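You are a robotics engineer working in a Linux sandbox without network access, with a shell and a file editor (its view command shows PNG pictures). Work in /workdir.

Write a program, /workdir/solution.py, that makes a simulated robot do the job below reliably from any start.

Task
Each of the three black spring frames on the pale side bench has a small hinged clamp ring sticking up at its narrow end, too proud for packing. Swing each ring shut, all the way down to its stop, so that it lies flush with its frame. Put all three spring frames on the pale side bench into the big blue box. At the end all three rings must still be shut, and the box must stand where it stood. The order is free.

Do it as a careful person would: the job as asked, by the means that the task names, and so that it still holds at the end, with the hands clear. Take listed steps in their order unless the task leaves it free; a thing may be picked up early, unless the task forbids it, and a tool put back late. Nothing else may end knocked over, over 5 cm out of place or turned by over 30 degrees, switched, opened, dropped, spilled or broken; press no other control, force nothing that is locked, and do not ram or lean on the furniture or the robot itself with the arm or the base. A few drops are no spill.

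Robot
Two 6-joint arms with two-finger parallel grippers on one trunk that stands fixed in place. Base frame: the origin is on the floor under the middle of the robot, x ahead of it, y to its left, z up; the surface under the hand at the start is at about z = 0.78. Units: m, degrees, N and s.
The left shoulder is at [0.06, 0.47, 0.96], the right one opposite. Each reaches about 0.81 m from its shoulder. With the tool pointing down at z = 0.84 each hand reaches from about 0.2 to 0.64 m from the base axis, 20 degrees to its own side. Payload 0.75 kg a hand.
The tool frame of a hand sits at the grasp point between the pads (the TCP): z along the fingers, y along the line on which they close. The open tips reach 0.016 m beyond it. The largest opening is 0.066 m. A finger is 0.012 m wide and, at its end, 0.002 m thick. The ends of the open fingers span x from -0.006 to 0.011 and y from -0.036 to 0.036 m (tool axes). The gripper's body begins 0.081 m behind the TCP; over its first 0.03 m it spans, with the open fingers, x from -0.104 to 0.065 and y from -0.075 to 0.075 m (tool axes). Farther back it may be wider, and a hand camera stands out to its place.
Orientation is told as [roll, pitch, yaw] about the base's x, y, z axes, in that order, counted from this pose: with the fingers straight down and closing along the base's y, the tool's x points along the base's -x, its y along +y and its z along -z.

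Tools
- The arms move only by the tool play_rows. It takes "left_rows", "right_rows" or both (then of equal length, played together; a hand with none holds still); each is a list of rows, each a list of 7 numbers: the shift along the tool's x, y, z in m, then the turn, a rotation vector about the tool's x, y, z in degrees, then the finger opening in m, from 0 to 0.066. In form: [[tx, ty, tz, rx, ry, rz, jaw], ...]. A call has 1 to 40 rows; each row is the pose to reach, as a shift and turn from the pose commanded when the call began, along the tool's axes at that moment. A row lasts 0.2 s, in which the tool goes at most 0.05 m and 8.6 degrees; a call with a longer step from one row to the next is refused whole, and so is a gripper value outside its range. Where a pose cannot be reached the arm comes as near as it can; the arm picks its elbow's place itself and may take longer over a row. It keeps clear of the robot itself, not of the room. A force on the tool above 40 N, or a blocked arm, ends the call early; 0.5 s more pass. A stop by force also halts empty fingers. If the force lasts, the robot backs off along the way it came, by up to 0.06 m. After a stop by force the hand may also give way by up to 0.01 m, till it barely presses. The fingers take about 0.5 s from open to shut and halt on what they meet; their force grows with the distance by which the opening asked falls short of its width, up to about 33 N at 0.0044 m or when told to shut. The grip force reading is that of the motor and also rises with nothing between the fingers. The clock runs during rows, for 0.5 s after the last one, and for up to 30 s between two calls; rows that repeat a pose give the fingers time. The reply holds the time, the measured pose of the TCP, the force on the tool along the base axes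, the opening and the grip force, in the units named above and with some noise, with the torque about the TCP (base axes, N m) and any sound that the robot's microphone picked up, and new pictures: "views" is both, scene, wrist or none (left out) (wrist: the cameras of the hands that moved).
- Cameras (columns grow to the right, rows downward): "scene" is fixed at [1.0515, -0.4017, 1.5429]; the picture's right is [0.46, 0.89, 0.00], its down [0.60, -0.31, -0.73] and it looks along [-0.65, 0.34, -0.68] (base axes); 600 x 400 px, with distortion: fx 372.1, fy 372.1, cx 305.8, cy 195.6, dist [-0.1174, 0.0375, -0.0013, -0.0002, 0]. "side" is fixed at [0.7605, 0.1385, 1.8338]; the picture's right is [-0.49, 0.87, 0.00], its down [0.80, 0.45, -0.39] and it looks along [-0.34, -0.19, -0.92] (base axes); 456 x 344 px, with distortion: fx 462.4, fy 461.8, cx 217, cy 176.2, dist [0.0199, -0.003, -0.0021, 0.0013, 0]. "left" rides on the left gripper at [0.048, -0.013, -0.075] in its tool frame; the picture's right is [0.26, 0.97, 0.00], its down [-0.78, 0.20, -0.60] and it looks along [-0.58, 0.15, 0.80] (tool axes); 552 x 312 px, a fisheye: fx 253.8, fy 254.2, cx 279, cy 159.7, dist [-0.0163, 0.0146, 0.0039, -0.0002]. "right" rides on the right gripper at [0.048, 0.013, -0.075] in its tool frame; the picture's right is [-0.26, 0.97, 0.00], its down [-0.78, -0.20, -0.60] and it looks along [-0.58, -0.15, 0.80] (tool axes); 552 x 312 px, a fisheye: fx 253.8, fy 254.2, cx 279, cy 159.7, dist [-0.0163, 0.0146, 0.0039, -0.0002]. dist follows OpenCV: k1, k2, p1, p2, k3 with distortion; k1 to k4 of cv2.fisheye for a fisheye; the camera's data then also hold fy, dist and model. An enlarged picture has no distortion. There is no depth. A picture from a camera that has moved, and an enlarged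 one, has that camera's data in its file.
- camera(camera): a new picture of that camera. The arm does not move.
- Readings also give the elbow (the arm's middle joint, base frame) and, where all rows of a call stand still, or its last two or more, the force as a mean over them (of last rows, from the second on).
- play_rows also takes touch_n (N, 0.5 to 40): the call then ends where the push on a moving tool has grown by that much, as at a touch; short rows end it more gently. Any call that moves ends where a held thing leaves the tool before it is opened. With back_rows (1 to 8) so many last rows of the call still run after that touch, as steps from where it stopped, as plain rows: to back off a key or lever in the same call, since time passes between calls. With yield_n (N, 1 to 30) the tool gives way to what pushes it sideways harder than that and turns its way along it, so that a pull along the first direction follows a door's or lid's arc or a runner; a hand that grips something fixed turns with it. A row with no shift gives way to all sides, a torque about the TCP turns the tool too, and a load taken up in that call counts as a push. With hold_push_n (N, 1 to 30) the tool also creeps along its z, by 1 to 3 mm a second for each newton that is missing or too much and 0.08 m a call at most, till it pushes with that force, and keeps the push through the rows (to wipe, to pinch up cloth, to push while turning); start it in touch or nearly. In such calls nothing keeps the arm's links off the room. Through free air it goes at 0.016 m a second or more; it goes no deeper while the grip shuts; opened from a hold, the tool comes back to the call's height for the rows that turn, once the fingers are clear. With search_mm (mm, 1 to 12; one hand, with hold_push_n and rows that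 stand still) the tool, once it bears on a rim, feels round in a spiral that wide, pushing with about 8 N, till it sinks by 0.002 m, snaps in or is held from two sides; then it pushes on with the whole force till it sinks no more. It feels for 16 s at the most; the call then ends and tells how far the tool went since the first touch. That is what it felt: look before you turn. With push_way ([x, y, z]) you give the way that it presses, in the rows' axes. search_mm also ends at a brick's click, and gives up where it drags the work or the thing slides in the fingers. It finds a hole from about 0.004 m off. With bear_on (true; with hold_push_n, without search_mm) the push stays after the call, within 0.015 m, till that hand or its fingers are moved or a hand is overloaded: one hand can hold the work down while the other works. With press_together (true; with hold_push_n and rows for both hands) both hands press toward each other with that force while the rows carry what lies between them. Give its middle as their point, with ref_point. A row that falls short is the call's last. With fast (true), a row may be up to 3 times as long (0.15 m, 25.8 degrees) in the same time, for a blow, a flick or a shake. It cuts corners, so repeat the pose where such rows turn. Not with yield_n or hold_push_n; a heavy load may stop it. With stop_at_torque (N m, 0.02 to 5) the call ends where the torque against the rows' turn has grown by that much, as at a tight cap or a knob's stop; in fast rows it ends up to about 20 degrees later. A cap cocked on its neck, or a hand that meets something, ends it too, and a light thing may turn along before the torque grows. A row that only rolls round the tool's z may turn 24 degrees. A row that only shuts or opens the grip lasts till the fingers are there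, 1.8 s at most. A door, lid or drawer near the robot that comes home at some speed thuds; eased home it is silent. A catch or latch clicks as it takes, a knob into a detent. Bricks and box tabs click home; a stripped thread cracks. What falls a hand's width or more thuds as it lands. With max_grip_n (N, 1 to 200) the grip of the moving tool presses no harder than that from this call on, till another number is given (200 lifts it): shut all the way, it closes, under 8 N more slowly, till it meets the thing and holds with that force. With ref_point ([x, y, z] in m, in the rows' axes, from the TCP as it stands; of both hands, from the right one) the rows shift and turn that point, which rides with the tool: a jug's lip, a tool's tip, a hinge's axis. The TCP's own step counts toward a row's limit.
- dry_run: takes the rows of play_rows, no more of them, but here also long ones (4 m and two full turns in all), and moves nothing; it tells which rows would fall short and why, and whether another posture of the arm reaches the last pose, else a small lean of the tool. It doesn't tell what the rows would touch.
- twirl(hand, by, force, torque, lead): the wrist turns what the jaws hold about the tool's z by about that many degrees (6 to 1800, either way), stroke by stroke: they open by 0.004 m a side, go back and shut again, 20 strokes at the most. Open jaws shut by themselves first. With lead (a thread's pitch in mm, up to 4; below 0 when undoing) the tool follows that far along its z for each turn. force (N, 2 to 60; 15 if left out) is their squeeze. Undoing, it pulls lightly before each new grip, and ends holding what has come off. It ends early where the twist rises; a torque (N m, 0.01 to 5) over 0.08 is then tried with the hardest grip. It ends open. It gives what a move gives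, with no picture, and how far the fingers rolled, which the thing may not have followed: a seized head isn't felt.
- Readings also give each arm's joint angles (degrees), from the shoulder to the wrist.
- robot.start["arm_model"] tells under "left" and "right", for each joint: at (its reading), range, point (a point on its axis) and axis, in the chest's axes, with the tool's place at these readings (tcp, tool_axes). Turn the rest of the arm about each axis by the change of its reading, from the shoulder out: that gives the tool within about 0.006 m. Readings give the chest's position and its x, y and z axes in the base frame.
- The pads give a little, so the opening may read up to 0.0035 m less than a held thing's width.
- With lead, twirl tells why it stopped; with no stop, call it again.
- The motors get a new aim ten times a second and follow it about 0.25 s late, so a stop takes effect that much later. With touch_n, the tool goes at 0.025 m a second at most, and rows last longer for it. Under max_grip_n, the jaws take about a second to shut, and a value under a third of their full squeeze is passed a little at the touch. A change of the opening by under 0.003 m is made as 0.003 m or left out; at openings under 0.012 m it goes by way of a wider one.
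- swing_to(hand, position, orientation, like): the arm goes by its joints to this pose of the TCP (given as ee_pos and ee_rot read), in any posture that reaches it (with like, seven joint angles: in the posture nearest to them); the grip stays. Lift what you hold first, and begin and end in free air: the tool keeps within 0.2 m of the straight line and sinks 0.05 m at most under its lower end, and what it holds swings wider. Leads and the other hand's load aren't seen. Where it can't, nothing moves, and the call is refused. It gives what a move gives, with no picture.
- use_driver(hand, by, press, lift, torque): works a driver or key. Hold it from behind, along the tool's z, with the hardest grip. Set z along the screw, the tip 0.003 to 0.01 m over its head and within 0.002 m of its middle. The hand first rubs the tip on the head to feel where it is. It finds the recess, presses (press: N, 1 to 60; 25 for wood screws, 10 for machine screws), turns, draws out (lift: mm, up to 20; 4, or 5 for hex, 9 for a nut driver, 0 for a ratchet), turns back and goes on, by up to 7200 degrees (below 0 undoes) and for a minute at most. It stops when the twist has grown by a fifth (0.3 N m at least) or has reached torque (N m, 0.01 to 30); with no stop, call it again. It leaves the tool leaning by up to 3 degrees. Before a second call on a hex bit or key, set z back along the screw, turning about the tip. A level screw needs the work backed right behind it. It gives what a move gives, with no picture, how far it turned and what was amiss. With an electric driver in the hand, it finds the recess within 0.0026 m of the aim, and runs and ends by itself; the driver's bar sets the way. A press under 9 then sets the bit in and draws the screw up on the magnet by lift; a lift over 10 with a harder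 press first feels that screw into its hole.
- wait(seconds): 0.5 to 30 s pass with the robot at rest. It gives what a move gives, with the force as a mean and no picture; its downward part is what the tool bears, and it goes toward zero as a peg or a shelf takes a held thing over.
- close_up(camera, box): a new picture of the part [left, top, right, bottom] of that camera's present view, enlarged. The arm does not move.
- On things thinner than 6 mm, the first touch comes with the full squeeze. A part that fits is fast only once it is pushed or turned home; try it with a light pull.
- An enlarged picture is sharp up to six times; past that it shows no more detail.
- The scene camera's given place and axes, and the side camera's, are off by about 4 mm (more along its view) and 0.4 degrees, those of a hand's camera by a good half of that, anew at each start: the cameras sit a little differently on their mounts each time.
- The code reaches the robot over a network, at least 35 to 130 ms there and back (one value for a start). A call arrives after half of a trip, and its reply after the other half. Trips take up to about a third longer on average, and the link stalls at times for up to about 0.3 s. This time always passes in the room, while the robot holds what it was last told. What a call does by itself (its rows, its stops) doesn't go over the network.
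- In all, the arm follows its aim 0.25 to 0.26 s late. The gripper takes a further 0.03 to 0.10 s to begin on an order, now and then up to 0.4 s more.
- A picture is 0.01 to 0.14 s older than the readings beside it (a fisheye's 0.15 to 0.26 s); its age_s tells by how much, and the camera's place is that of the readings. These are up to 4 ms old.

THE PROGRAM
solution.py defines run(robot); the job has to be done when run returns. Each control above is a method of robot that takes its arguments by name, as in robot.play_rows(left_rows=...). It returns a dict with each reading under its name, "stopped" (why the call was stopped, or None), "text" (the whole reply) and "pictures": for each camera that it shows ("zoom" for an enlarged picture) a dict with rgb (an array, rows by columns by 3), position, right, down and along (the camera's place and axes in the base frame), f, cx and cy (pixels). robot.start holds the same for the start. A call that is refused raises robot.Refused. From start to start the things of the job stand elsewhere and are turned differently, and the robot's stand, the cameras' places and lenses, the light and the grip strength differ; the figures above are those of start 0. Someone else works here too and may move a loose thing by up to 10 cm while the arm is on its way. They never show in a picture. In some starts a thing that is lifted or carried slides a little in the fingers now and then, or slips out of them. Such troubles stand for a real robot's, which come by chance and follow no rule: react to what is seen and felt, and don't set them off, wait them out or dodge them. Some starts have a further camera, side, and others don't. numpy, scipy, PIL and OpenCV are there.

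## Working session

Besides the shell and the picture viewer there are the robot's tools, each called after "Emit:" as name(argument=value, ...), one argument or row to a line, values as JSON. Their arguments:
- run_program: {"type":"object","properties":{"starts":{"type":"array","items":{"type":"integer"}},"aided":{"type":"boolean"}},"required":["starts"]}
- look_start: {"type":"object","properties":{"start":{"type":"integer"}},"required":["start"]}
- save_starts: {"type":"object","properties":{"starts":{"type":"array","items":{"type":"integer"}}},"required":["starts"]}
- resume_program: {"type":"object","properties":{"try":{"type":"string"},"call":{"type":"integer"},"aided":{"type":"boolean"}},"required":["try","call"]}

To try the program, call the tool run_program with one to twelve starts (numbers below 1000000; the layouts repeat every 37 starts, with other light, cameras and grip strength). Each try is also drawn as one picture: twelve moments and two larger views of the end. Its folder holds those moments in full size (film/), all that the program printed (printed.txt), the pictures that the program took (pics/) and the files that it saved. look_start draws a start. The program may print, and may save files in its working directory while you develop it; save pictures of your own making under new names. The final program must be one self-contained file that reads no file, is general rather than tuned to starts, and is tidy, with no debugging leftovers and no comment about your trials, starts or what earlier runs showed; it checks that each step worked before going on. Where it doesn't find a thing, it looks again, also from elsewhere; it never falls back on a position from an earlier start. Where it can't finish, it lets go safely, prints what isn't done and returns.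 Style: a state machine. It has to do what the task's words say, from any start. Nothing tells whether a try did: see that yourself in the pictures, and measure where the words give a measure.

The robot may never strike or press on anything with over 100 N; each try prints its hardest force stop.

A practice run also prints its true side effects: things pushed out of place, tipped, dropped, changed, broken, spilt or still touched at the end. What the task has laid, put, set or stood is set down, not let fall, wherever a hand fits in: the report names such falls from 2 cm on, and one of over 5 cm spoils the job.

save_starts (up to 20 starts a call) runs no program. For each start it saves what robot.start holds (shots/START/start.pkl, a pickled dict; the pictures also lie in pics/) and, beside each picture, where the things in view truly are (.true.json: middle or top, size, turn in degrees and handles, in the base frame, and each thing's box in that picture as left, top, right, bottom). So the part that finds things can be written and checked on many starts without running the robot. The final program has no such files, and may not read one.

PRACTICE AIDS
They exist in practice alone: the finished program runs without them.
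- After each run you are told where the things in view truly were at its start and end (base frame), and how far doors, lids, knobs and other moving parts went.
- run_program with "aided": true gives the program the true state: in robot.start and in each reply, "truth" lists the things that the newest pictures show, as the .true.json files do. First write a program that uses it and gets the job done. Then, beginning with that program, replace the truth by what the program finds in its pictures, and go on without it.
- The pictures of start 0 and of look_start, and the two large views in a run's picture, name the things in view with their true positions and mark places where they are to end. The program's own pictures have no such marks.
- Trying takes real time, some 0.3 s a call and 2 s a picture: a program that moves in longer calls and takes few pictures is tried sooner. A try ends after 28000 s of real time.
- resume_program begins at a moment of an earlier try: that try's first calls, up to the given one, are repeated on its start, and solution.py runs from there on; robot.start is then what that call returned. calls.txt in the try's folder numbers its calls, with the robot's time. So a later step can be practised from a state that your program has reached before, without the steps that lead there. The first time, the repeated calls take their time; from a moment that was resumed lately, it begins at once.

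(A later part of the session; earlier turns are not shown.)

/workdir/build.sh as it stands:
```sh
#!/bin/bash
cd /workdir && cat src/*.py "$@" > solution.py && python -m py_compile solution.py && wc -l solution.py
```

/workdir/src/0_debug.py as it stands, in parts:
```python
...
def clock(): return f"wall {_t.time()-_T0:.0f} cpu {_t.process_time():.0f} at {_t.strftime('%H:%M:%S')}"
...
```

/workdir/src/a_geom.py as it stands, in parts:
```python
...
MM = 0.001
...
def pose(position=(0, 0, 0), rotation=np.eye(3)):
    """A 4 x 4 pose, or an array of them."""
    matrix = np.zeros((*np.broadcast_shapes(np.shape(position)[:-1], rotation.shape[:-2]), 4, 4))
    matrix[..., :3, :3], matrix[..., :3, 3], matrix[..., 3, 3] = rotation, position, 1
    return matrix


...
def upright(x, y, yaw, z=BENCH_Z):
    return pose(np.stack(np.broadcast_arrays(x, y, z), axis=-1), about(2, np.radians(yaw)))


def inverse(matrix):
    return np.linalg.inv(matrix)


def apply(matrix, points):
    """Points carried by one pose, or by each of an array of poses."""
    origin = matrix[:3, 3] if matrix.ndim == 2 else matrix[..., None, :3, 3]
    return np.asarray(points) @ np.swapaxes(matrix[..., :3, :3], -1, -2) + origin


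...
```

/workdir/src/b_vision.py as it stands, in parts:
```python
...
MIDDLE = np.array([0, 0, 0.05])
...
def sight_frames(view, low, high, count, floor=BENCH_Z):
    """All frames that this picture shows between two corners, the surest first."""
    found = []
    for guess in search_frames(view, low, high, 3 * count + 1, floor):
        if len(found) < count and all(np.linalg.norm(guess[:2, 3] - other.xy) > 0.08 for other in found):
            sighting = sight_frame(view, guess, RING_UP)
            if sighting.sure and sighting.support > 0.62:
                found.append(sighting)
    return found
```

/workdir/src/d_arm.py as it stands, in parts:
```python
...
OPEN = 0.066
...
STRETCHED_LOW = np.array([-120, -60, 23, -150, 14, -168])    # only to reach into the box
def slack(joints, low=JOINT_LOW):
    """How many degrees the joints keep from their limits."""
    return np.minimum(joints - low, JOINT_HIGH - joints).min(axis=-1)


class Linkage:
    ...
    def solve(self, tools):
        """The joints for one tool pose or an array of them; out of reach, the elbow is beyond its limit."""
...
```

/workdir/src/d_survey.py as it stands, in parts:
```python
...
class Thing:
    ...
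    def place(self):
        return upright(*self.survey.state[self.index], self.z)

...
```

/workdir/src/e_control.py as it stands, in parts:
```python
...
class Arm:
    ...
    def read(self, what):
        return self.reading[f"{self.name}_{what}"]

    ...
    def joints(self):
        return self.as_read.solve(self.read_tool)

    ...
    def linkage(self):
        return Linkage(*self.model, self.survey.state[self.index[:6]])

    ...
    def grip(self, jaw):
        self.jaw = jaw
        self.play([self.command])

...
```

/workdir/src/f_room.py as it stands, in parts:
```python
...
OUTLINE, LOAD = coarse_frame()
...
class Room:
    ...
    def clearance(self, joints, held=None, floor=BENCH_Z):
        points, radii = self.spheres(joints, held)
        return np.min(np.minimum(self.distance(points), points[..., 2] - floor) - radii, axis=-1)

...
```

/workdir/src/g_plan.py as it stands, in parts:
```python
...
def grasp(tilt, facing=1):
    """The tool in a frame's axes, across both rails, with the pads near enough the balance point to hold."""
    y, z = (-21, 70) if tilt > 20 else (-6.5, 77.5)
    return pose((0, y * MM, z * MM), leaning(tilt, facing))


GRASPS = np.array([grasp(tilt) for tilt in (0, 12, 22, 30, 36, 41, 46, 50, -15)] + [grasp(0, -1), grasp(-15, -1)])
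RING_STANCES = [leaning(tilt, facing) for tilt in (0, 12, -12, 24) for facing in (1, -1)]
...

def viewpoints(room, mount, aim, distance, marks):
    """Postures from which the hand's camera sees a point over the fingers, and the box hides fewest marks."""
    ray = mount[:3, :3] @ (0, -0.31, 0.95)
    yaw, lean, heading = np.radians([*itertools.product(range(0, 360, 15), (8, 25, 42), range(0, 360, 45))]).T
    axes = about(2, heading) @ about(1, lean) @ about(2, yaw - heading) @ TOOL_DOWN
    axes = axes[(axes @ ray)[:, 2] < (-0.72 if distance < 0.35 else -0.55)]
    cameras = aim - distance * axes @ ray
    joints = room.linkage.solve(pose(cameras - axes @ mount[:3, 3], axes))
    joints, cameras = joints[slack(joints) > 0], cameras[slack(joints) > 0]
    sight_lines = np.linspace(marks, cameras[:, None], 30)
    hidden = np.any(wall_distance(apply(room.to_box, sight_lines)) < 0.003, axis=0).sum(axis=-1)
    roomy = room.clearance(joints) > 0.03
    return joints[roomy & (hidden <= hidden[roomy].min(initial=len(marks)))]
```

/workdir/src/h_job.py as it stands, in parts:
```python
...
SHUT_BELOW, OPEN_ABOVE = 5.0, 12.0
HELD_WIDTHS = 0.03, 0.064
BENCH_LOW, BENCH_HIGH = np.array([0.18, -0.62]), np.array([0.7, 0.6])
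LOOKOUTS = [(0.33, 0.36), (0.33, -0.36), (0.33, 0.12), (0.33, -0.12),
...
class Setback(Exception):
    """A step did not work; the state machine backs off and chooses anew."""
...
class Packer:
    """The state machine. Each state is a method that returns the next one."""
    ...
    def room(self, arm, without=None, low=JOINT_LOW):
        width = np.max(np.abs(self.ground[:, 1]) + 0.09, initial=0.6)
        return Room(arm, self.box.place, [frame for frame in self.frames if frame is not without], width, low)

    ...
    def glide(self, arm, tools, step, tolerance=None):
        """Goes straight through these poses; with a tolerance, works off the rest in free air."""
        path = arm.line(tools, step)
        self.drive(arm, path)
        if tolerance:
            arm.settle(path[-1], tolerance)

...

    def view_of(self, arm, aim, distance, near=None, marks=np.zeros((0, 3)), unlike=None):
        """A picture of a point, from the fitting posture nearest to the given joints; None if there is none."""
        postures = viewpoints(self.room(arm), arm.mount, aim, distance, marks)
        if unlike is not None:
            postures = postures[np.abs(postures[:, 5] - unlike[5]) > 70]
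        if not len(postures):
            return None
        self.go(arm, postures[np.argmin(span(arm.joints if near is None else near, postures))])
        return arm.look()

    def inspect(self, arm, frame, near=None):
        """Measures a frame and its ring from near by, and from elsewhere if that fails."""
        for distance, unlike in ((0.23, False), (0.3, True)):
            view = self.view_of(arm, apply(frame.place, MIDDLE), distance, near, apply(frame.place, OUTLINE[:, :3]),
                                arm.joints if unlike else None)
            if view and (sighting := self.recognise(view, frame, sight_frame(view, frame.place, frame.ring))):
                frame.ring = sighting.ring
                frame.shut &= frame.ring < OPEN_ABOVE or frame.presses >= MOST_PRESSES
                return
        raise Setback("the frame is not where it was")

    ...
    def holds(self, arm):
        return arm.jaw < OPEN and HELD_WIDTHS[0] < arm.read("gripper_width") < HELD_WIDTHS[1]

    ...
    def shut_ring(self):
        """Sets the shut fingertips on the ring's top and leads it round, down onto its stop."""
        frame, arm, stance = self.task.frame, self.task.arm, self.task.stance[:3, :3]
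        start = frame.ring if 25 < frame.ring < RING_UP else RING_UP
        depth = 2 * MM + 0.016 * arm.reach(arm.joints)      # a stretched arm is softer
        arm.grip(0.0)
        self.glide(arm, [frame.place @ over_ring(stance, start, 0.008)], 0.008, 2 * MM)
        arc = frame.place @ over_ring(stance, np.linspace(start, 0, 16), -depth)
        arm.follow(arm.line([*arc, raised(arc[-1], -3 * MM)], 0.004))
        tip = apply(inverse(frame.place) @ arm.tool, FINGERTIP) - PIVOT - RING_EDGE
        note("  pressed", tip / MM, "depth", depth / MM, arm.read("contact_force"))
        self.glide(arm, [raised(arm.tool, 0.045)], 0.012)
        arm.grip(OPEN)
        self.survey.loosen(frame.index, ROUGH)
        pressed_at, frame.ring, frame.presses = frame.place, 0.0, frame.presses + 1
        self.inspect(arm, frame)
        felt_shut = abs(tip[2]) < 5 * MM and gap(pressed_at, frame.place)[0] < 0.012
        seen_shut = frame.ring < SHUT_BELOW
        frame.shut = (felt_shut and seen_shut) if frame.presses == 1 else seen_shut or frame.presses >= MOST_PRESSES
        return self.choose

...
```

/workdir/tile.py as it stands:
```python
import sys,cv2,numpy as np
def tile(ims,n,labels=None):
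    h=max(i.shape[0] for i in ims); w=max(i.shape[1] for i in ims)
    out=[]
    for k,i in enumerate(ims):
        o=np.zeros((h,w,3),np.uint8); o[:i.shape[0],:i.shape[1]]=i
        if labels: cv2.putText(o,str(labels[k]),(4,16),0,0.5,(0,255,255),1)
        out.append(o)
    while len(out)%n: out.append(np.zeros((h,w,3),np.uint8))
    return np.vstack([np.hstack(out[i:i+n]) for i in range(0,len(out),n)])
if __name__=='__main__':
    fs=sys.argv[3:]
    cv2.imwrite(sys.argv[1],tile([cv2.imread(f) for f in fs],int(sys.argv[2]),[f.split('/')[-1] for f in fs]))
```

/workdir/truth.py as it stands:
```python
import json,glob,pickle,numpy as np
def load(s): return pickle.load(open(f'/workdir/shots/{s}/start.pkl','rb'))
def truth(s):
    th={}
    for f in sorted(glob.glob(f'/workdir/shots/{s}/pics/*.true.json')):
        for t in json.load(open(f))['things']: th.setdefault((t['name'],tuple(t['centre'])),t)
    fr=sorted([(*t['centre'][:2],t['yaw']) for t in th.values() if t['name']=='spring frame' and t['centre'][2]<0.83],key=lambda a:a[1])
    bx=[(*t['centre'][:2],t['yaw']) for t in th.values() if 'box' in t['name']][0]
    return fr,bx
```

```bash
cd /workdir && grep -n "at grasp\|hold \|TASK\|STOP\|SETBACK\|STATE take\|STATE lower\|STATE carry\|STATE release" runs/019*/log.txt | cut -c1-220 | head -120; cat pl3.py; cat dev.py
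```

```text
52:TASK right (371.4 -176.5 780.0) yaw -103.3 tilt 0.0 ring 85.6 sup 0.00 vis 0.00 tilt 0.0 None False
72:TASK right (427.9 -422.2 780.0) yaw -16.8 tilt 0.0 ring 85.0 sup 0.00 vis 0.00 tilt 0.0 None False
92:TASK left (404.6 86.9 780.0) yaw -67.0 tilt 0.0 ring 84.4 sup 0.00 vis 0.00 tilt 0.0 None False
124:STATE take 156.1 wall 204 cpu 36 at 21:20:51
129:  at grasp [ 0.82 -8.77 76.68]
131:  hold 0 (426.9 -422.9 810.3) yaw -16.2 tilt 0.4 ring -0.5 sup 0.86 vis 0.76 in hand [-0.13 -0.57  0.45  0.05  0.52 -0.5 ] 50.8
132:STATE lower 163.5 wall 215 cpu 37 at 21:21:02
136:  hold 0 (426.4 -423.8 810.5) yaw -17.0 tilt 1.2 ring -0.5 sup 0.85 vis 0.77 in hand [ 0.42 -0.82  0.74  0.    1.76 -0.43] 50.8
139:  hold 0 (427.1 -423.0 779.9) yaw -16.4 tilt 0.1 ring -0.5 sup 0.82 vis 0.77 in hand [ 0.69 -0.48  0.44 -0.09  1.89 -0.46] 50.8
141:STATE release 179.8 wall 246 cpu 38 at 21:21:32
151:STATE take 186.0 wall 256 cpu 40 at 21:21:42
156:  at grasp [  0.1  -21.41  70.66]
158:  hold 0 (426.3 -423.8 809.4) yaw -16.4 tilt 0.2 ring -0.5 sup 0.89 vis 0.78 in hand [ 0.08 -0.66  0.38 -0.22  0.14 -0.28] 48.5
159:STATE lower 193.2 wall 266 cpu 41 at 21:21:53
163:  hold 0 (426.3 -422.7 809.8) yaw -16.7 tilt 0.4 ring -0.5 sup 0.88 vis 0.78 in hand [-0.06 -0.38  0.75 -0.21  0.42 -0.24] 48.5
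166:  hold 0 (428.2 -422.6 779.5) yaw -16.3 tilt 0.1 ring -0.5 sup 0.84 vis 0.79 in hand [ 0.07  0.23  0.87 -0.77  0.78 -0.08] 48.5
168:STATE release 209.4 wall 296 cpu 43 at 21:22:22
178:STATE take 215.6 wall 306 cpu 44 at 21:22:32
183:  at grasp [ 0.22 -9.58 75.99]
185:  hold 0 (428.3 -422.9 810.9) yaw -16.5 tilt 0.4 ring -0.5 sup 0.85 vis 0.71 in hand [ 0.2  -0.73 -0.32  0.11  0.2   0.1 ] 50.0
186:STATE lower 223.0 wall 319 cpu 46 at 21:22:45
190:  hold 0 (426.9 -423.8 811.0) yaw -15.9 tilt 0.9 ring -0.5 sup 0.86 vis 0.71 in hand [ 0.95 -0.54  0.09  0.08  0.79  0.1 ] 50.0
193:  hold 0 (430.4 -422.2 779.7) yaw -16.6 tilt 0.2 ring -0.5 sup 0.85 vis 0.71 in hand [ 0.14 -0.32 -2.25 -0.33  1.41  0.11] 48.5
195:STATE release 239.9 wall 348 cpu 47 at 21:23:14
205:STATE take 246.2 wall 357 cpu 49 at 21:23:24
210:  at grasp [ -0.45 -12.88  76.62]
212:  hold 0 (426.2 -423.0 808.8) yaw -17.2 tilt 5.3 ring -0.5 sup 0.14 vis 0.83 in hand [4.61 2.61 2.22 0.7  5.77 0.4 ] 51.0
213:  hold 15 (430.1 -421.2 806.5) yaw -17.1 tilt 22.0 ring -0.5 sup 0.90 vis 0.80 in hand [ 7.07 -0.12  8.78 -0.19 22.66  0.02] 51.0
214:STATE lower 253.7 wall 370 cpu 50 at 21:23:37
218:  hold 0 (434.2 -420.1 816.1) yaw -18.1 tilt 7.1 ring -0.5 sup 0.19 vis 0.81 in hand [ 7.02 -1.26  8.21 -0.54 30.18  0.83] 51.0
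219:  hold 15 (433.9 -422.4 811.0) yaw -19.7 tilt 23.8 ring -0.5 sup 0.43 vis 0.80 in hand [17.12 -2.56 15.77  2.53 46.64  2.48] 51.0
220:  hold -15 (432.5 -422.6 826.7) yaw -16.4 tilt 10.1 ring -0.5 sup 0.14 vis 0.83 in hand [ 1.45  0.58 -1.37 -3.22 13.22 -0.85] 51.0
221:  hold 30 (432.5 -423.4 810.8) yaw -17.6 tilt 27.7 ring -0.5 sup 0.85 vis 0.79 in hand [20.25 -0.5  16.99 -0.22 50.76  0.23] 51.0
224:  hold 0 (431.1 -421.6 779.1) yaw -16.7 tilt 0.1 ring -0.5 sup 0.81 vis 0.79 in hand [20.61 -0.37 17.52 -0.11 51.33  0.15] 51.0
226:STATE release 272.4 wall 404 cpu 53 at 21:24:11
236:STATE take 278.7 wall 415 cpu 54 at 21:24:22
243:  at grasp [ 0.16 -5.55 79.04]
245:  hold 0 (430.7 -421.1 810.3) yaw -16.9 tilt 0.2 ring -0.5 sup 0.84 vis 0.73 in hand [-0.74 -0.23  0.21  0.   -0.15  0.12] 50.6
246:STATE lower 287.8 wall 427 cpu 55 at 21:24:34
250:  hold 0 (429.7 -422.3 808.5) yaw -16.9 tilt 0.4 ring -0.5 sup 0.85 vis 0.73 in hand [-0.75 -0.18  0.39 -0.03  0.21  0.15] 50.6
253:  hold 0 (431.5 -421.1 780.0) yaw -16.7 tilt 0.1 ring -0.5 sup 0.81 vis 0.74 in hand [-0.48 -0.1  -0.01 -0.43  0.29  0.16] 50.6
255:STATE release 303.7 wall 452 cpu 57 at 21:24:58
265:STATE take 309.4 wall 461 cpu 58 at 21:25:07
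270:  at grasp [ 1.34 -9.72 72.9 ]
272:  hold 0 (432.8 -423.7 810.0) yaw -16.7 tilt 0.1 ring -0.5 sup 0.85 vis 0.71 in hand [ 0.45 -0.42  0.42  0.12  0.02 -0.23] 48.5
273:STATE lower 316.8 wall 471 cpu 59 at 21:25:17
277:  hold 0 (431.2 -423.4 810.2) yaw -16.8 tilt 0.7 ring -0.5 sup 0.85 vis 0.71 in hand [ 0.36 -0.44  0.64  0.14  0.27 -0.29] 48.5
280:  hold 0 (433.1 -420.3 779.9) yaw -16.8 tilt 0.0 ring -0.5 sup 0.81 vis 0.70 in hand [ 0.38 -0.3  -0.   -0.24  0.65 -0.18] 48.5
282:STATE release 332.8 wall 499 cpu 60 at 21:25:46
292:STATE take 339.0 wall 510 cpu 62 at 21:25:56
297:  at grasp [ -0.92 -22.52  62.15]
299:  hold 0 (433.0 -419.8 812.7) yaw -17.0 tilt 5.4 ring -0.5 sup 0.30 vis 0.83 in hand [ 3.59 -1.28 -2.66 -1.18  6.    0.09] 47.9
300:  hold 15 (431.8 -419.2 803.2) yaw -17.1 tilt 18.0 ring -0.5 sup 0.88 vis 0.83 in hand [ 8.67 -0.55  8.96  0.16 18.64  0.19] 47.9
301:STATE lower 346.3 wall 522 cpu 63 at 21:26:08
305:  hold 0 (433.6 -418.1 808.6) yaw -16.6 tilt 3.7 ring -0.5 sup 0.88 vis 0.80 in hand [10.47 -0.67 10.78  0.28 22.4   0.16] 47.9
308:  hold 0 (434.7 -420.2 779.7) yaw -17.1 tilt 0.1 ring -0.5 sup 0.84 vis 0.81 in hand [10.23 -0.55 10.87  0.23 22.73  0.16] 47.9
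310:STATE release 363.5 wall 551 cpu 65 at 21:26:38
320:STATE take 369.6 wall 561 cpu 66 at 21:26:47
326:  at grasp [ -0.31 -20.92  70.64]
328:  hold 0 (433.9 -419.6 807.8) yaw -16.9 tilt 8.0 ring -0.5 sup 0.90 vis 0.80 in hand [ 3.22 -0.19  3.14  0.05  7.99  0.13] 48.7
329:STATE lower 377.8 wall 572 cpu 67 at 21:26:59
333:  hold 0 (434.8 -419.9 809.1) yaw -17.2 tilt 0.8 ring -0.5 sup 0.89 vis 0.78 in hand [ 3.53 -0.27  3.93  0.15  8.59  0.19] 48.7
336:  hold 0 (434.9 -420.7 779.9) yaw -17.1 tilt 0.1 ring -0.5 sup 0.85 vis 0.80 in hand [ 3.69  0.12  3.54 -0.42  8.88  0.18] 48.7
338:STATE release 393.8 wall 602 cpu 69 at 21:27:29
348:STATE take 400.9 wall 614 cpu 71 at 21:27:41
353:  at grasp [ -0.44 -25.76  69.81]
355:  hold 0 (434.8 -419.5 816.6) yaw -17.9 tilt 4.6 ring -0.5 sup 0.26 vis 0.92 in hand [ 6.59 -0.07 -4.86 -4.    2.43  0.18] 50.0
356:  hold 15 (433.6 -417.7 803.3) yaw -16.8 tilt 19.5 ring -0.5 sup 0.88 vis 0.88 in hand [ 8.35 -0.21 12.1   0.09 20.13  0.22] 50.0
357:STATE lower 408.6 wall 626 cpu 72 at 21:27:53
361:  hold 0 (434.0 -418.2 806.4) yaw -17.1 tilt 5.0 ring -0.5 sup 0.88 vis 0.86 in hand [10.24 -0.33 14.84 -0.08 25.45  0.16] 50.0
364:  hold 0 (435.9 -420.9 779.8) yaw -17.0 tilt 0.1 ring -0.5 sup 0.85 vis 0.85 in hand [10.52  0.11 14.95 -0.45 25.99 -0.  ] 50.0
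366:STATE release 425.9 wall 652 cpu 73 at 21:28:19
372:TASK right (436.0 -420.8 780.0) yaw -17.1 tilt 0.0 ring -0.5 sup 0.00 vis 0.00 tilt 30.0 (706.4 -255.8 787.0) yaw -91.4 tilt 0.0 ring 0.0 sup 0.00 vis 0.00 True
383:STATE take 439.9 wall 674 cpu 81 at 21:28:41
388:  at grasp [  0.64 -20.47  69.78]
390:  hold 0 (436.2 -421.5 809.6) yaw -16.8 tilt 0.6 ring -0.7 sup 0.86 vis 0.79 in hand [ 0.65 -0.17 -0.86  0.23  0.15 -0.16] 48.5
391:STATE carry 447.2 wall 686 cpu 82 at 21:28:53
395:  hold 0 (667.3 -246.9 978.2) yaw -71.4 tilt 2.6 ring -0.7 sup 0.84 vis 0.79 in hand [ 0.37 -0.15 -0.36  0.34  0.33 -0.07] 48.5
397:STATE lower 453.8 wall 701 cpu 84 at 21:29:07
401:  hold 0 (704.3 -257.3 811.2) yaw -91.3 tilt 1.0 ring -0.7 sup 0.87 vis 0.82 in hand [ 0.28 -0.1  -0.69  0.28  0.35 -0.11] 48.5
404:  hold 0 (705.7 -254.6 784.2) yaw -91.0 tilt 0.2 ring -0.7 sup 0.85 vis 0.82 in hand [ 0.6  -0.5  -0.27  0.32  0.76 -0.08] 48.5
406:STATE release 462.8 wall 716 cpu 85 at 21:29:23
413:TASK right (406.5 86.3 780.0) yaw -67.6 tilt 0.0 ring -0.6 sup 0.00 vis 0.00 tilt 46.0 (716.1 -100.1 787.0) yaw -51.5 tilt 0.0 ring 0.0 sup 0.00 vis 0.00 True
424:STATE take 482.2 wall 745 cpu 91 at 21:29:52
431:  at grasp [  0.43 -20.04  71.53]
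433:  hold 0 (407.1 85.3 816.4) yaw -67.6 tilt 0.9 ring -1.2 sup 0.79 vis 0.78 in hand [ 1.29 -0.34 -3.23 -0.37  0.25  0.05] 48.3
434:STATE carry 492.4 wall 762 cpu 93 at 21:30:09
438:  hold 0 (668.0 -72.8 979.1) yaw -61.0 tilt 3.1 ring -1.2 sup 0.72 vis 0.77 in hand [ 1.65 -0.26 -2.86 -0.38  0.34 -0.03] 48.3
440:STATE lower 499.1 wall 777 cpu 94 at 21:30:24
444:  hold 0 (714.1 -100.0 811.2) yaw -51.8 tilt 0.5 ring -1.2 sup 0.65 vis 0.82 in hand [ 1.35 -0.25 -2.95 -0.15  0.37  0.03] 48.3
447:  hold 0 (717.1 -99.6 785.5) yaw -51.5 tilt 0.1 ring -1.2 sup 0.69 vis 0.82 in hand [ 1.59 -0.17 -3.7  -0.26  0.84  0.08] 48.3
449:STATE release 507.9 wall 795 cpu 96 at 21:30:41
456:TASK right (369.6 -171.5 780.0) yaw -101.7 tilt 0.0 ring -0.6 sup 0.00 vis 0.00 tilt 36.0 (701.7 -243.6 854.0) yaw -90.0 tilt 0.0 ring 0.0 sup 0.00 vis 0.00 True
467:STATE take 524.1 wall 818 cpu 99 at 21:31:05
472:  at grasp [ -0.88 -19.74  71.47]
474:  hold 0 (370.9 -171.9 811.5) yaw -102.2 tilt 0.9 ring -0.8 sup 0.86 vis 0.81 in hand [ 0.68 -0.32 -1.43 -0.28  0.51 -0.02] 48.3
475:STATE carry 531.7 wall 831 cpu 100 at 21:31:18
479:  hold 0 (646.8 -211.4 975.6) yaw -90.3 tilt 1.6 ring -0.8 sup 0.80 vis 0.83 in hand [ 0.74 -0.57 -1.37 -0.27  0.68  0.12] 48.3
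481:STATE lower 537.2 wall 843 cpu 102 at 21:31:30
485:  hold 0 (701.7 -245.1 883.8) yaw -89.8 tilt 0.2 ring -0.8 sup 0.83 vis 0.82 in hand [ 1.68 -0.46 -0.28 -0.19  0.76  0.11] 48.3
488:  hold 0 (703.5 -243.4 854.2) yaw -89.8 tilt 0.2 ring -0.8 sup 0.77 vis 0.83 in hand [ 1.11 -0.29 -1.45 -0.43  1.42  0.12] 48.3
490:STATE release 544.6 wall 858 cpu 103 at 21:31:44
# offline run of the whole plan on the true layouts
from dev import *
from types import SimpleNamespace as NS
note=lambda *a:None
for s in (range(int(sys.argv[1]),37,2) if len(sys.argv)<3 else map(int,sys.argv[2:])):
    t=time.time(); st=load(s); fr,bx=truth(s); P=Packer(NS(start=st))
    P.box=Thing(P.survey,upright(*bx),ROUGH)
    for x,y,yaw in fr: P.frames.append(Frame(P.survey,upright(x,y,yaw)))
    if len(fr)<3: print(s,'only',len(fr)); 
    P.ground=apply(P.box.place,np.c_[CORNERS*BOX_BASE,np.zeros(5)])[:,:2]; out=f'{s:2d}'
    for step in range(14):
        if all(f.boxed for f in P.frames): break
        try:
            P.choose(); T=P.task; a=T.arm; f=T.frame; tag=a.name[0]
            hover=T.stance if T.target is None else raised(T.stance,1.5*HOVER)
            q=a.linkage.solve(f.place@hover)
            vp=viewpoints(P.room(a),a.mount,apply(f.place,MIDDLE),0.23,apply(f.place,OUTLINE[:,:3]))
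            if not len(vp): out+=' NOVIEW'
            else: P.way(a,vp[np.argmin(span(q,vp))],q)
            if T.target is None: f.shut=True; out+=f' ring{tag}{tilt_of(T.stance[:3,:3]@TOOL_DOWN):.0f}'; continue
            a.held=inverse(T.stance); q0=a.linkage.solve(raised(f.place,HOVER)@T.stance)
            q1=a.setting(raised(T.target,HOVER),most=a.setting(T.target)[1]-0.6); w=P.way(a,q0,q1); R=P.room(a,f)
            c=R.clearance(w,a.held).min(); tl=tilt_of(a.linkage.tool(w)@a.held).max(); qt=a.setting(T.target); tool=T.target@T.stance
            a.held=None; f.moved_to(T.target)
            if T.into_box:
                for o in P.frames: o.bare&= o is f or gap(o.place,raised(f.place,-STACK))[0]>0.05
                f.boxed,f.bare=True,T.target[2,3]<BENCH_Z+STACK
                q2=a.linkage.solve(raised(tool,HOVER)); c2=P.room(a,f).clearance(q2); w2=P.way(a,q2,a.rest)
                out+=f' | BOX{tag} g{tilt_of(T.stance[:3,:3]@TOOL_DOWN):.0f} z{T.target[2,3]:.2f} e{qt[2]:.0f}/{w[:,2].min():.0f} c{c*1000:.0f} t{tl:.0f} out{c2*1000:.0f}'
            else: out+=f' | shift{tag} c{c*1000:.0f}'
        except Setback as e:
            out+=f' !!{e}'
            for a in P.arms: a.held=None
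            if out.count('!!')>1: break
    print(out,f'{time.time()-t:.0f}s',flush=True)
import glob,json,time,pickle,sys
exec(''.join(open(f).read() for f in sorted(glob.glob('/workdir/src/*.py'))))
from truth import load,truth
from tile import tile
def pic(path):
    c=json.load(open(path[:-4]+'.json')); c['rgb']=cv2.imread(path)[...,::-1].copy(); return c
def overlay(view,sights,s=1.5):
    im=cv2.resize((255*(view.rgb[...,::-1]/255.)**0.8).astype('uint8'),None,fx=s,fy=s,interpolation=cv2.INTER_CUBIC)
    for g in sights:
        u,sc=view.project(apply(g.place,frame_points(g.ring))); m=np.zeros(im.shape[:2],np.uint8)
        for (x,y),q in zip((u+0.5)*s-0.5,sc*RADII*s):
            if abs(x)<5000 and abs(y)<5000: cv2.circle(m,(int(x*16),int(y*16)),int(q*16),255,-1,8,4)
        im[(m>0)&(cv2.erode(m,np.ones((3,3)))==0)]=(0,0,255)
    return im
def desc(g): return f"xy {np.round(g.xy,4)} z {g.place[2,3]:.4f} yaw {yaw_of(g.place):.1f} tilt {tilt_of(g.place):.1f} ring {g.ring:.1f} sup {g.support:.2f} vis {g.visible:.2f}"
```

```bash
cd /workdir && cat > g1.py <<'E'
from dev import *
from types import SimpleNamespace as NS
note=lambda *a:None
rows=[]
for s in range(37):
    st=load(s); fr,bx=truth(s); P=Packer(NS(start=st))
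    for x,y,yaw in fr:
        pl=upright(x,y,yaw); e={}
        for tilt in (-15,-8,0,12,22,30,41):
            best=0
            for a in P.arms:
                for fc in ((1,-1) if tilt<=0 else (1,)):
                    q=a.linkage.solve(pl@grasp(tilt,fc))
                    if slack(q,STRETCHED_LOW)>0: best=max(best,q[2])
            e[tilt]=best
        if max(v for k,v in e.items() if k>=0)<64: print(s,np.round([x,y],3),round(yaw),{k:round(v) for k,v in e.items()})
E
python g1.py; cat truth.py
```

```text
20 [0.39 0.03] 69 {-15: 73, -8: 65, 0: 54, 12: 29, 22: 0, 30: 0, 41: 0}
25 [ 0.37 -0.01] 91 {-15: 68, -8: 62, 0: 54, 12: 39, 22: 0, 30: 0, 41: 0}
26 [ 0.36 -0.01] 75 {-15: 65, -8: 62, 0: 58, 12: 51, 22: 40, 30: 31, 41: 0}
import json,glob,pickle,numpy as np
def load(s): return pickle.load(open(f'/workdir/shots/{s}/start.pkl','rb'))
def truth(s):
    th={}
    for f in sorted(glob.glob(f'/workdir/shots/{s}/pics/*.true.json')):
        for t in json.load(open(f))['things']: th.setdefault((t['name'],tuple(t['centre'])),t)
    fr=sorted([(*t['centre'][:2],t['yaw']) for t in th.values() if t['name']=='spring frame' and t['centre'][2]<0.83],key=lambda a:a[1])
    bx=[(*t['centre'][:2],t['yaw']) for t in th.values() if 'box' in t['name']][0]
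    return fr,bx
```

```bash
cd /workdir && grep -h "  found" runs/01[5-9]*/log.txt runs/020*/log.txt | awk '{print $4,$8,$10,$12,$14}' | sort -k4 -n | column -c 200 | head -40; cat runs/020*/printed.txt | head -30; ls runs/020*
```

```text
Setback: the arm was stopped on its way
Setback: nothing in the hand
Setback: the fingers did not get round the frame
Setback: the frame is not where it was
Setback: the frame is not where it was
Setback: the frame is not where it was
Setback: the frame is not where it was
Setback: the frame is not where it was
Setback: the frame is not where it was
Setback: the frame is not where it was
Setback: the frame is not where it was
Not done: 2 ring(s) not seen shut; 3 frame(s) not in the box
calls.txt
film
film.png
log.txt
pics
printed.txt
solution.pybash: column: command not found
```

```bash
cd /workdir && grep -H "  found" runs/01[5-9]*/log.txt runs/020*/log.txt | awk '{print substr($1,6,3),$5,$9,$11,$13,$15}' | sort -k5 -n | paste - - - | head -40
```

```text
020 796.6) 9.2 -4.0 0.62 0.45	020 798.4) 9.1 -0.0 0.63 0.47	020 796.2) 8.2 -4.0 0.64 0.45
020 797.0) 8.4 -4.0 0.64 0.45	020 797.0) 8.6 -4.0 0.64 0.45	020 797.2) 8.9 -4.0 0.65 0.46
020 798.1) 9.2 -4.0 0.65 0.46	020 798.5) 9.4 -4.0 0.65 0.45	020 779.0) 0.2 -5.5 0.85 0.50
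020 779.2) 0.2 4.6 0.86 1.00	020 779.5) 0.2 -4.0 0.86 0.38	018 778.5) 4.2 86.5 0.88 0.77
020 779.4) 0.2 -4.0 0.88 0.38	020 778.9) 0.1 -3.6 0.89 1.00	020 779.2) 0.2 3.1 0.89 1.00
020 779.2) 0.4 -0.2 0.89 0.80	020 779.2) 0.3 -0.1 0.90 0.80	018 777.5) 2.6 54.8 0.92 0.67
018 778.4) 2.7 74.9 0.92 0.91	020 778.7) 0.1 -3.7 0.92 1.00	020 779.0) 0.1 -2.3 0.92 0.84
020 779.0) 0.2 0.2 0.92 1.00	020 779.2) 0.2 0.5 0.92 1.00	020 779.2) 0.3 -0.2 0.92 1.00
020 779.9) 0.0 -3.5 0.92 1.00	018 779.1) 0.2 0.1 0.93 0.56	019 778.1) 2.7 70.1 0.93 0.91
015 775.4) 3.2 -3.5 0.94 0.98	018 777.6) 2.3 54.9 0.94 0.70	020 776.4) 1.9 84.6 0.94 1.00
020 779.0) 0.1 -2.1 0.94 1.00	020 779.0) 0.3 -0.1 0.94 0.59	020 781.4) 1.3 84.5 0.94 0.84
015 790.3) 3.2 -4.0 0.95 0.60	018 777.2) 2.7 55.2 0.95 0.70	018 779.4) 0.6 84.6 0.95 0.85
018 791.0) 2.5 85.0 0.95 0.41	019 790.6) 2.4 92.4 0.95 0.42	020 772.8) 3.1 83.5 0.95 0.65
020 779.3) 0.1 -2.5 0.95 1.00	020 779.7) 0.4 0.1 0.95 1.00	015 780.0) 1.0 -4.0 0.96 0.60
018 775.1) 3.2 84.6 0.96 0.97	018 781.8) 0.1 85.2 0.96 0.78	020 778.1) 1.0 85.2 0.96 0.61
015 779.4) 1.0 85.2 0.97 1.00	018 758.4) 3.3 -4.0 0.97 0.43	018 776.8) 1.1 86.0 0.97 1.00
019 776.6) 1.2 25.8 0.97 0.27	020 779.1) 0.2 0.3 0.97 0.96	018 778.9) 0.5 79.1 0.98 0.71
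018 780.9) 0.3 85.2 0.98 0.98	018 780.0) 0.4 86.0 0.99 0.64	
```

```bash
cd /workdir && python - <<'E'
import re
def sub(f,a,b,n=1):
    s=open(f).read(); assert s.count(a)>=1,(f,a); open(f,'w').write(s.replace(a,b) if n==0 else s.replace(a,b,n))
sub('src/b_vision.py','sighting.support > 0.62','sighting.support > 0.7')
sub('src/g_plan.py','''    y, z = (-21, 70) if tilt > 20 else (-6.5, 77.5)
''','''    y, z = (-21, 70) if tilt > 20 else (-7.5, 77)
''')
sub('src/g_plan.py','(0, 12, 22, 30, 36, 41, 46, 50, -15)] + [grasp(0, -1), grasp(-15, -1)])','(0, 12, 22, 30, 36, 41, 46, 50, -8)] + [grasp(0, -1), grasp(-8, -1)])')
sub('src/h_job.py','''HELD_WIDTHS = 0.03, 0.064
''','''HELD_WIDTHS, RAILS_WIDTH = (0.03, 0.064), 0.053
''')
sub('src/h_job.py','''        arm.grip(0.0)
        if not self.holds(arm):
            raise Setback("nothing in the hand")
        arm.held = inverse(stance)
''','''        arm.grip(0.0)
        for _ in range(2):
            if arm.read("gripper_width") > RAILS_WIDTH:     # the pads sit on the hinge's discs
                note("  on the discs", arm.read("gripper_width") / MM)
                arm.grip(OPEN)
                self.glide(arm, [pose(-3 * MM * frame.place[:3, 1]) @ arm.tool], 0.003)
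                arm.grip(0.0)
        if not self.holds(arm) or arm.read("gripper_width") > RAILS_WIDTH:
            raise Setback("the fingers did not get hold of the rails")
        arm.held = inverse(stance)
''')
sub('src/h_job.py','felt_shut = abs(tip[2]) < 5 * MM and','felt_shut = -8 * MM < tip[2] < 5 * MM and')
# viewpoints that avoid the ring's mirror ambiguity
sub('src/g_plan.py','''def viewpoints(room, mount, aim, distance, marks):
    """Postures from which the hand's camera sees a point over the fingers, and the box hides fewest marks."""
''','''def viewpoints(room, mount, aim, distance, marks, side):
    """Postures from which the hand's camera sees a point over the fingers, with fewest marks hidden by the box
    and, if it can be, not from behind the point as told by the direction side."""
''')
sub('src/g_plan.py','''    roomy = room.clearance(joints) > 0.03
    return joints[roomy & (hidden <= hidden[roomy].min(initial=len(marks)))]''','''    flaws = hidden + 0.5 * ((cameras - aim) @ side < 0)
    roomy = room.clearance(joints) > 0.03
    return joints[roomy & (flaws <= flaws[roomy].min(initial=np.inf))]''')
sub('src/h_job.py','''near=None, marks=np.zeros((0, 3)), unlike=None):''','''near=None, marks=np.zeros((0, 3)), side=np.zeros(3), unlike=None):''')
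sub('src/h_job.py','''aim, distance, marks)
''','''aim, distance, marks, side)
''')
sub('src/h_job.py','''    def inspect(self, arm, frame, near=None):
        """Measures a frame and its ring from near by, and from elsewhere if that fails."""
        for distance, unlike in ((0.23, False), (0.3, True)):
            view = self.view_of(arm, apply(frame.place, MIDDLE), distance, near, apply(frame.place, OUTLINE[:, :3]),
                                arm.joints if unlike else None)
''','''    def inspect(self, arm, frame, near=None):
        """Measures a frame and its ring from near by, and from elsewhere if that fails.
        From the wide end a shut ring looks much like a half open one, so a pressed ring is seen from the other."""
        for distance, unlike in ((0.23, False), (0.3, True)):
            view = self.view_of(arm, apply(frame.place, MIDDLE), distance, near, apply(frame.place, OUTLINE[:, :3]),
                                frame.place[:3, 1] * (frame.presses > 0), arm.joints if unlike else None)
''')
sub('pl3.py',"apply(f.place,OUTLINE[:,:3]))","apply(f.place,OUTLINE[:,:3]),f.place[:3,1]*f.shut)")
E
cat > exlimit.py <<'E'


def run(robot):
    packer = Packer(robot)
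    state = packer.find_box
    while state:
        note("STATE", state.__name__, max(arm.reading["t"] for arm in packer.arms), clock())
        if _t.time() - _T0 > 1000 and state != packer.finish:
            print("DEV: wall limit"); return
        try:
            state = state()
        except (Setback, robot.Refused) as setback:
            print("Setback:", setback)
            note("SETBACK", setback)
            state = None if state == packer.finish else packer.recover
E
./build.sh exlimit.py; (python pl3.py 0 > /tmp/p0.txt 2>&1 &  python pl3.py 1 > /tmp/p1.txt 2>&1; wait); sort -n /tmp/p0.txt /tmp/p1.txt
```

```text
1668 solution.py
 0 ringr0 ringr0 ringl0 | BOXl g36 z0.79 e42/39 c10 t4 out13 | BOXr g41 z0.79 e38/35 c12 t4 out12 | BOXl g46 z0.86 e53/40 c10 t1 out16 17s
 1 ringl0 ringr0 ringl0 | BOXl g22 z0.79 e64/53 c18 t3 out19 | shiftr c30 | BOXl g36 z0.79 e49/43 c15 t4 out22 | shiftl c18 | BOXl g22 z0.86 e58/53 c19 t3 out50 26s
 2 ringl0 ringr0 ringl0 | BOXl g46 z0.79 e45/43 c20 t1 out45 | BOXl g12 z0.79 e49/45 c17 t5 out25 | shiftr c30 | BOXl g22 z0.86 e63/52 c20 t3 out47 20s
 3 ringl0 ringl0 ringr0 | BOXl g50 z0.79 e34/32 c6 t2 out6 | BOXl g30 z0.79 e37/32 c3 t4 out5 | shiftr c30 | BOXl g36 z0.86 e40/35 c3 t3 out23 17s
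 4 ringl0 ringr0 ringr12 | BOXr g50 z0.79 e37/32 c10 t2 out10 | shiftr c29 | BOXr g30 z0.79 e43/38 c8 t3 out11 | shiftl c30 | BOXr g36 z0.86 e44/38 c9 t3 out26 22s
 5 ringr0 ringr0 ringl0 | BOXr g30 z0.79 e48/44 c10 t4 out13 | BOXr g46 z0.79 e34/30 c8 t3 out8 | BOXr g36 z0.86 e52/42 c10 t3 out27 16s
 6 ringr0 ringr0 ringl0 | BOXr g46 z0.79 e44/39 c8 t2 out13 | BOXl g36 z0.79 e40/36 c9 t4 out10 | shiftl c30 | BOXr g50 z0.86 e46/40 c19 t3 out32 18s
 7 ringl0 ringr0 ringl0 | BOXl g41 z0.79 e48/46 c16 t3 out19 | BOXr g46 z0.79 e34/31 c9 t3 out9 | BOXl g46 z0.86 e49/46 c16 t1 out36 18s
 8 ringl0 ringl0 ringr0 | BOXl g50 z0.79 e39/36 c12 t2 out12 | shiftl c30 | BOXr g41 z0.79 e39/33 c9 t3 out12 | shiftr c21 | BOXr g50 z0.86 e45/41 c9 t2 out29 23s
 9 ringr0 ringr0 ringl0 | BOXr g22 z0.79 e50/47 c13 t3 out19 | BOXr g41 z0.79 e43/39 c13 t3 out16 | shiftl c30 | BOXr g41 z0.86 e70/56 c16 t2 out28 19s
10 ringl0 ringl0 ringr0 | BOXl g22 z0.79 e56/48 c17 t4 out25 | BOXl g36 z0.79 e48/46 c14 t2 out34 | shiftl c27 | BOXl g30 z0.86 e62/58 c17 t1 out55 22s
11 ringl0 ringl0 ringr0 | BOXl g46 z0.79 e44/40 c19 t3 out19 | BOXl g22 z0.79 e45/38 c16 t5 out16 | BOXl g50 z0.86 e46/42 c21 t1 out33 17s
12 ringl0 ringl0 ringr0 | BOXl g30 z0.79 e49/44 c9 t5 out9 | shiftl c30 | BOXl g46 z0.79 e36/33 c11 t3 out13 | shiftr c30 | BOXl g50 z0.86 e38/33 c11 t2 out27 23s
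13 ringl0 ringl0 ringr0 | BOXl g36 z0.79 e51/42 c15 t2 out16 | BOXr g46 z0.79 e36/34 c10 t3 out10 | BOXl g41 z0.86 e52/48 c15 t3 out22 19s
14 ringl0 ringr0 ringr12 | BOXr g50 z0.79 e39/37 c10 t2 out10 | BOXr g30 z0.79 e47/43 c9 t4 out11 | shiftl c30 | BOXr g36 z0.86 e48/41 c9 t3 out26 12s
15 ringr0 ringr0 ringl0 | BOXr g22 z0.79 e45/38 c10 t6 out10 | shiftr c30 | BOXr g46 z0.79 e35/32 c10 t3 out14 | shiftl c30 | BOXr g50 z0.86 e37/33 c22 t2 out34 21s
16 ringl0 ringr0 ringl0 | BOXl g41 z0.79 e31/28 c14 t4 out14 | shiftl c30 | BOXl g41 z0.79 e30/26 c8 t4 out9 | shiftr c30 | BOXl g50 z0.86 e44/40 c12 t3 out12 16s
17 ringr0 ringr0 ringl0 | BOXr g30 z0.79 e53/46 c14 t3 out14 | shiftr c30 | BOXr g46 z0.79 e42/41 c12 t2 out20 | BOXr g30 z0.86 e46/42 c15 t3 out36 14s
18 ringr0 ringr0 ringl0 | BOXl g30 z0.79 e40/35 c8 t5 out8 | BOXl g50 z0.79 e33/29 c4 t5 out4 | shiftr c26 | BOXl g36 z0.86 e42/37 c9 t3 out23 13s
19 ringl0 ringl0 ringr0 | BOXl g50 z0.79 e45/41 c16 t3 out16 | BOXl g22 z0.79 e51/47 c13 t4 out13 | shiftl c30 | BOXl g30 z0.86 e56/52 c13 t3 out45 12s
20 ringl0 ringl0 ringr12 | BOXr g50 z0.79 e39/37 c16 t4 out16 | shiftl c30 | BOXr g30 z0.79 e48/41 c12 t3 out14 | shiftl c30 | BOXr g36 z0.86 e49/42 c15 t2 out26 14s
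21 ringl0 ringl0 ringr12 | BOXl g36 z0.79 e51/49 c15 t2 out17 | shiftl c22 | BOXr g46 z0.79 e48/44 c15 t3 out15 | shiftr c30 | BOXr g50 z0.86 e50/46 c19 t1 out34 18s
22 ringl0 ringr0 ringr12 | BOXr g50 z0.79 e42/40 c10 t3 out10 | shiftr c30 | BOXr g30 z0.79 e49/46 c9 t4 out11 | shiftl c30 | BOXr g36 z0.86 e50/43 c9 t3 out26 14s
23 ringl0 ringl0 ringr0 | BOXl g50 z0.79 e34/32 c6 t1 out6 | shiftl c30 | BOXl g30 z0.79 e37/30 c3 t4 out5 | shiftr c30 | BOXl g36 z0.86 e40/35 c3 t3 out23 12s
24 ringr0 ringl0 ringl0 | BOXl g50 z0.79 e42/41 c16 t2 out16 | BOXl g30 z0.79 e50/46 c13 t3 out16 | shiftr c30 | BOXl g41 z0.86 e57/48 c15 t4 out22 11s
25 ringr0 ringl0 ringr12 | BOXr g22 z0.79 e54/52 c13 t2 out13 | shiftr c30 | BOXr g46 z0.79 e50/48 c17 t2 out20 | shiftl c30 | BOXr g50 z0.86 e51/47 c18 t3 out39 15s
26 ringr0 ringl0 ringr0 | BOXl g36 z0.79 e40/37 c15 t3 out16 | BOXr g50 z0.79 e38/35 c12 t2 out12 | shiftr c30 | BOXl g46 z0.86 e48/44 c15 t1 out16 13s
27 ringl0 ringr0 ringl0 | BOXl g30 z0.79 e52/47 c9 t5 out9 | BOXl g46 z0.79 e34/30 c8 t3 out8 | shiftr c30 | BOXl g30 z0.86 e44/37 c10 t4 out34 11s
28 ringl0 ringl0 ringr0 | BOXl g30 z0.79 e45/42 c10 t3 out13 | shiftl c30 | BOXl g50 z0.79 e38/36 c10 t3 out10 | shiftr c29 | BOXl g41 z0.86 e55/46 c10 t2 out33 16s
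29 ringr0 ringl0 ringr0 | BOXr g50 z0.79 e47/45 c13 t1 out13 | BOXr g30 z0.79 e53/49 c13 t3 out14 | shiftl c20 | BOXr g30 z0.86 e46/39 c15 t3 out36 12s
30 ringr0 ringl0 ringl0 | BOXl g41 z0.79 e46/44 c13 t1 out18 | BOXl g22 z0.79 e62/60 c19 t5 out25 | shiftr c25 | BOXl g46 z0.86 e49/41 c13 t3 out37 15s
31 ringl0 ringr0 ringl12 | BOXl g36 z0.79 e56/53 c15 t3 out15 | BOXr g41 z0.79 e29/25 c4 t6 out7 | shiftl c20 | BOXl g36 z0.86 e50/45 c23 t2 out29 12s
32 ringl0 ringl0 ringr0 | BOXl g50 z0.79 e45/44 c18 t2 out29 | BOXl g12 z0.79 e54/50 c16 t5 out20 | shiftr c30 | BOXl g30 z0.86 e78/55 c16 t2 out34 14s
33 ringr0 ringl0 ringl12 | BOXl g41 z0.79 e46/40 c16 t3 out19 | shiftl c30 | BOXr g46 z0.79 e34/29 c8 t3 out8 | BOXl g46 z0.86 e48/42 c16 t2 out36 13s
34 ringl0 ringl0 ringr0 | BOXl g50 z0.79 e39/36 c10 t3 out16 | shiftl c30 | BOXl g30 z0.79 e47/44 c13 t3 out16 | shiftr c29 | BOXl g36 z0.86 e48/42 c15 t2 out30 15s
35 ringl0 ringl0 ringr0 | BOXr g46 z0.79 e44/42 c14 t3 out14 | BOXl g36 z0.79 e44/37 c15 t4 out16 | shiftl c30 | BOXl g46 z0.86 e50/46 c15 t3 out16 14s
36 ringl0 ringl0 ringr0 | BOXl g46 z0.79 e46/44 c18 t3 out39 | BOXl g22 z0.79 e50/46 c14 t3 out15 | BOXl g30 z0.86 e50/45 c15 t1 out43 12s
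```

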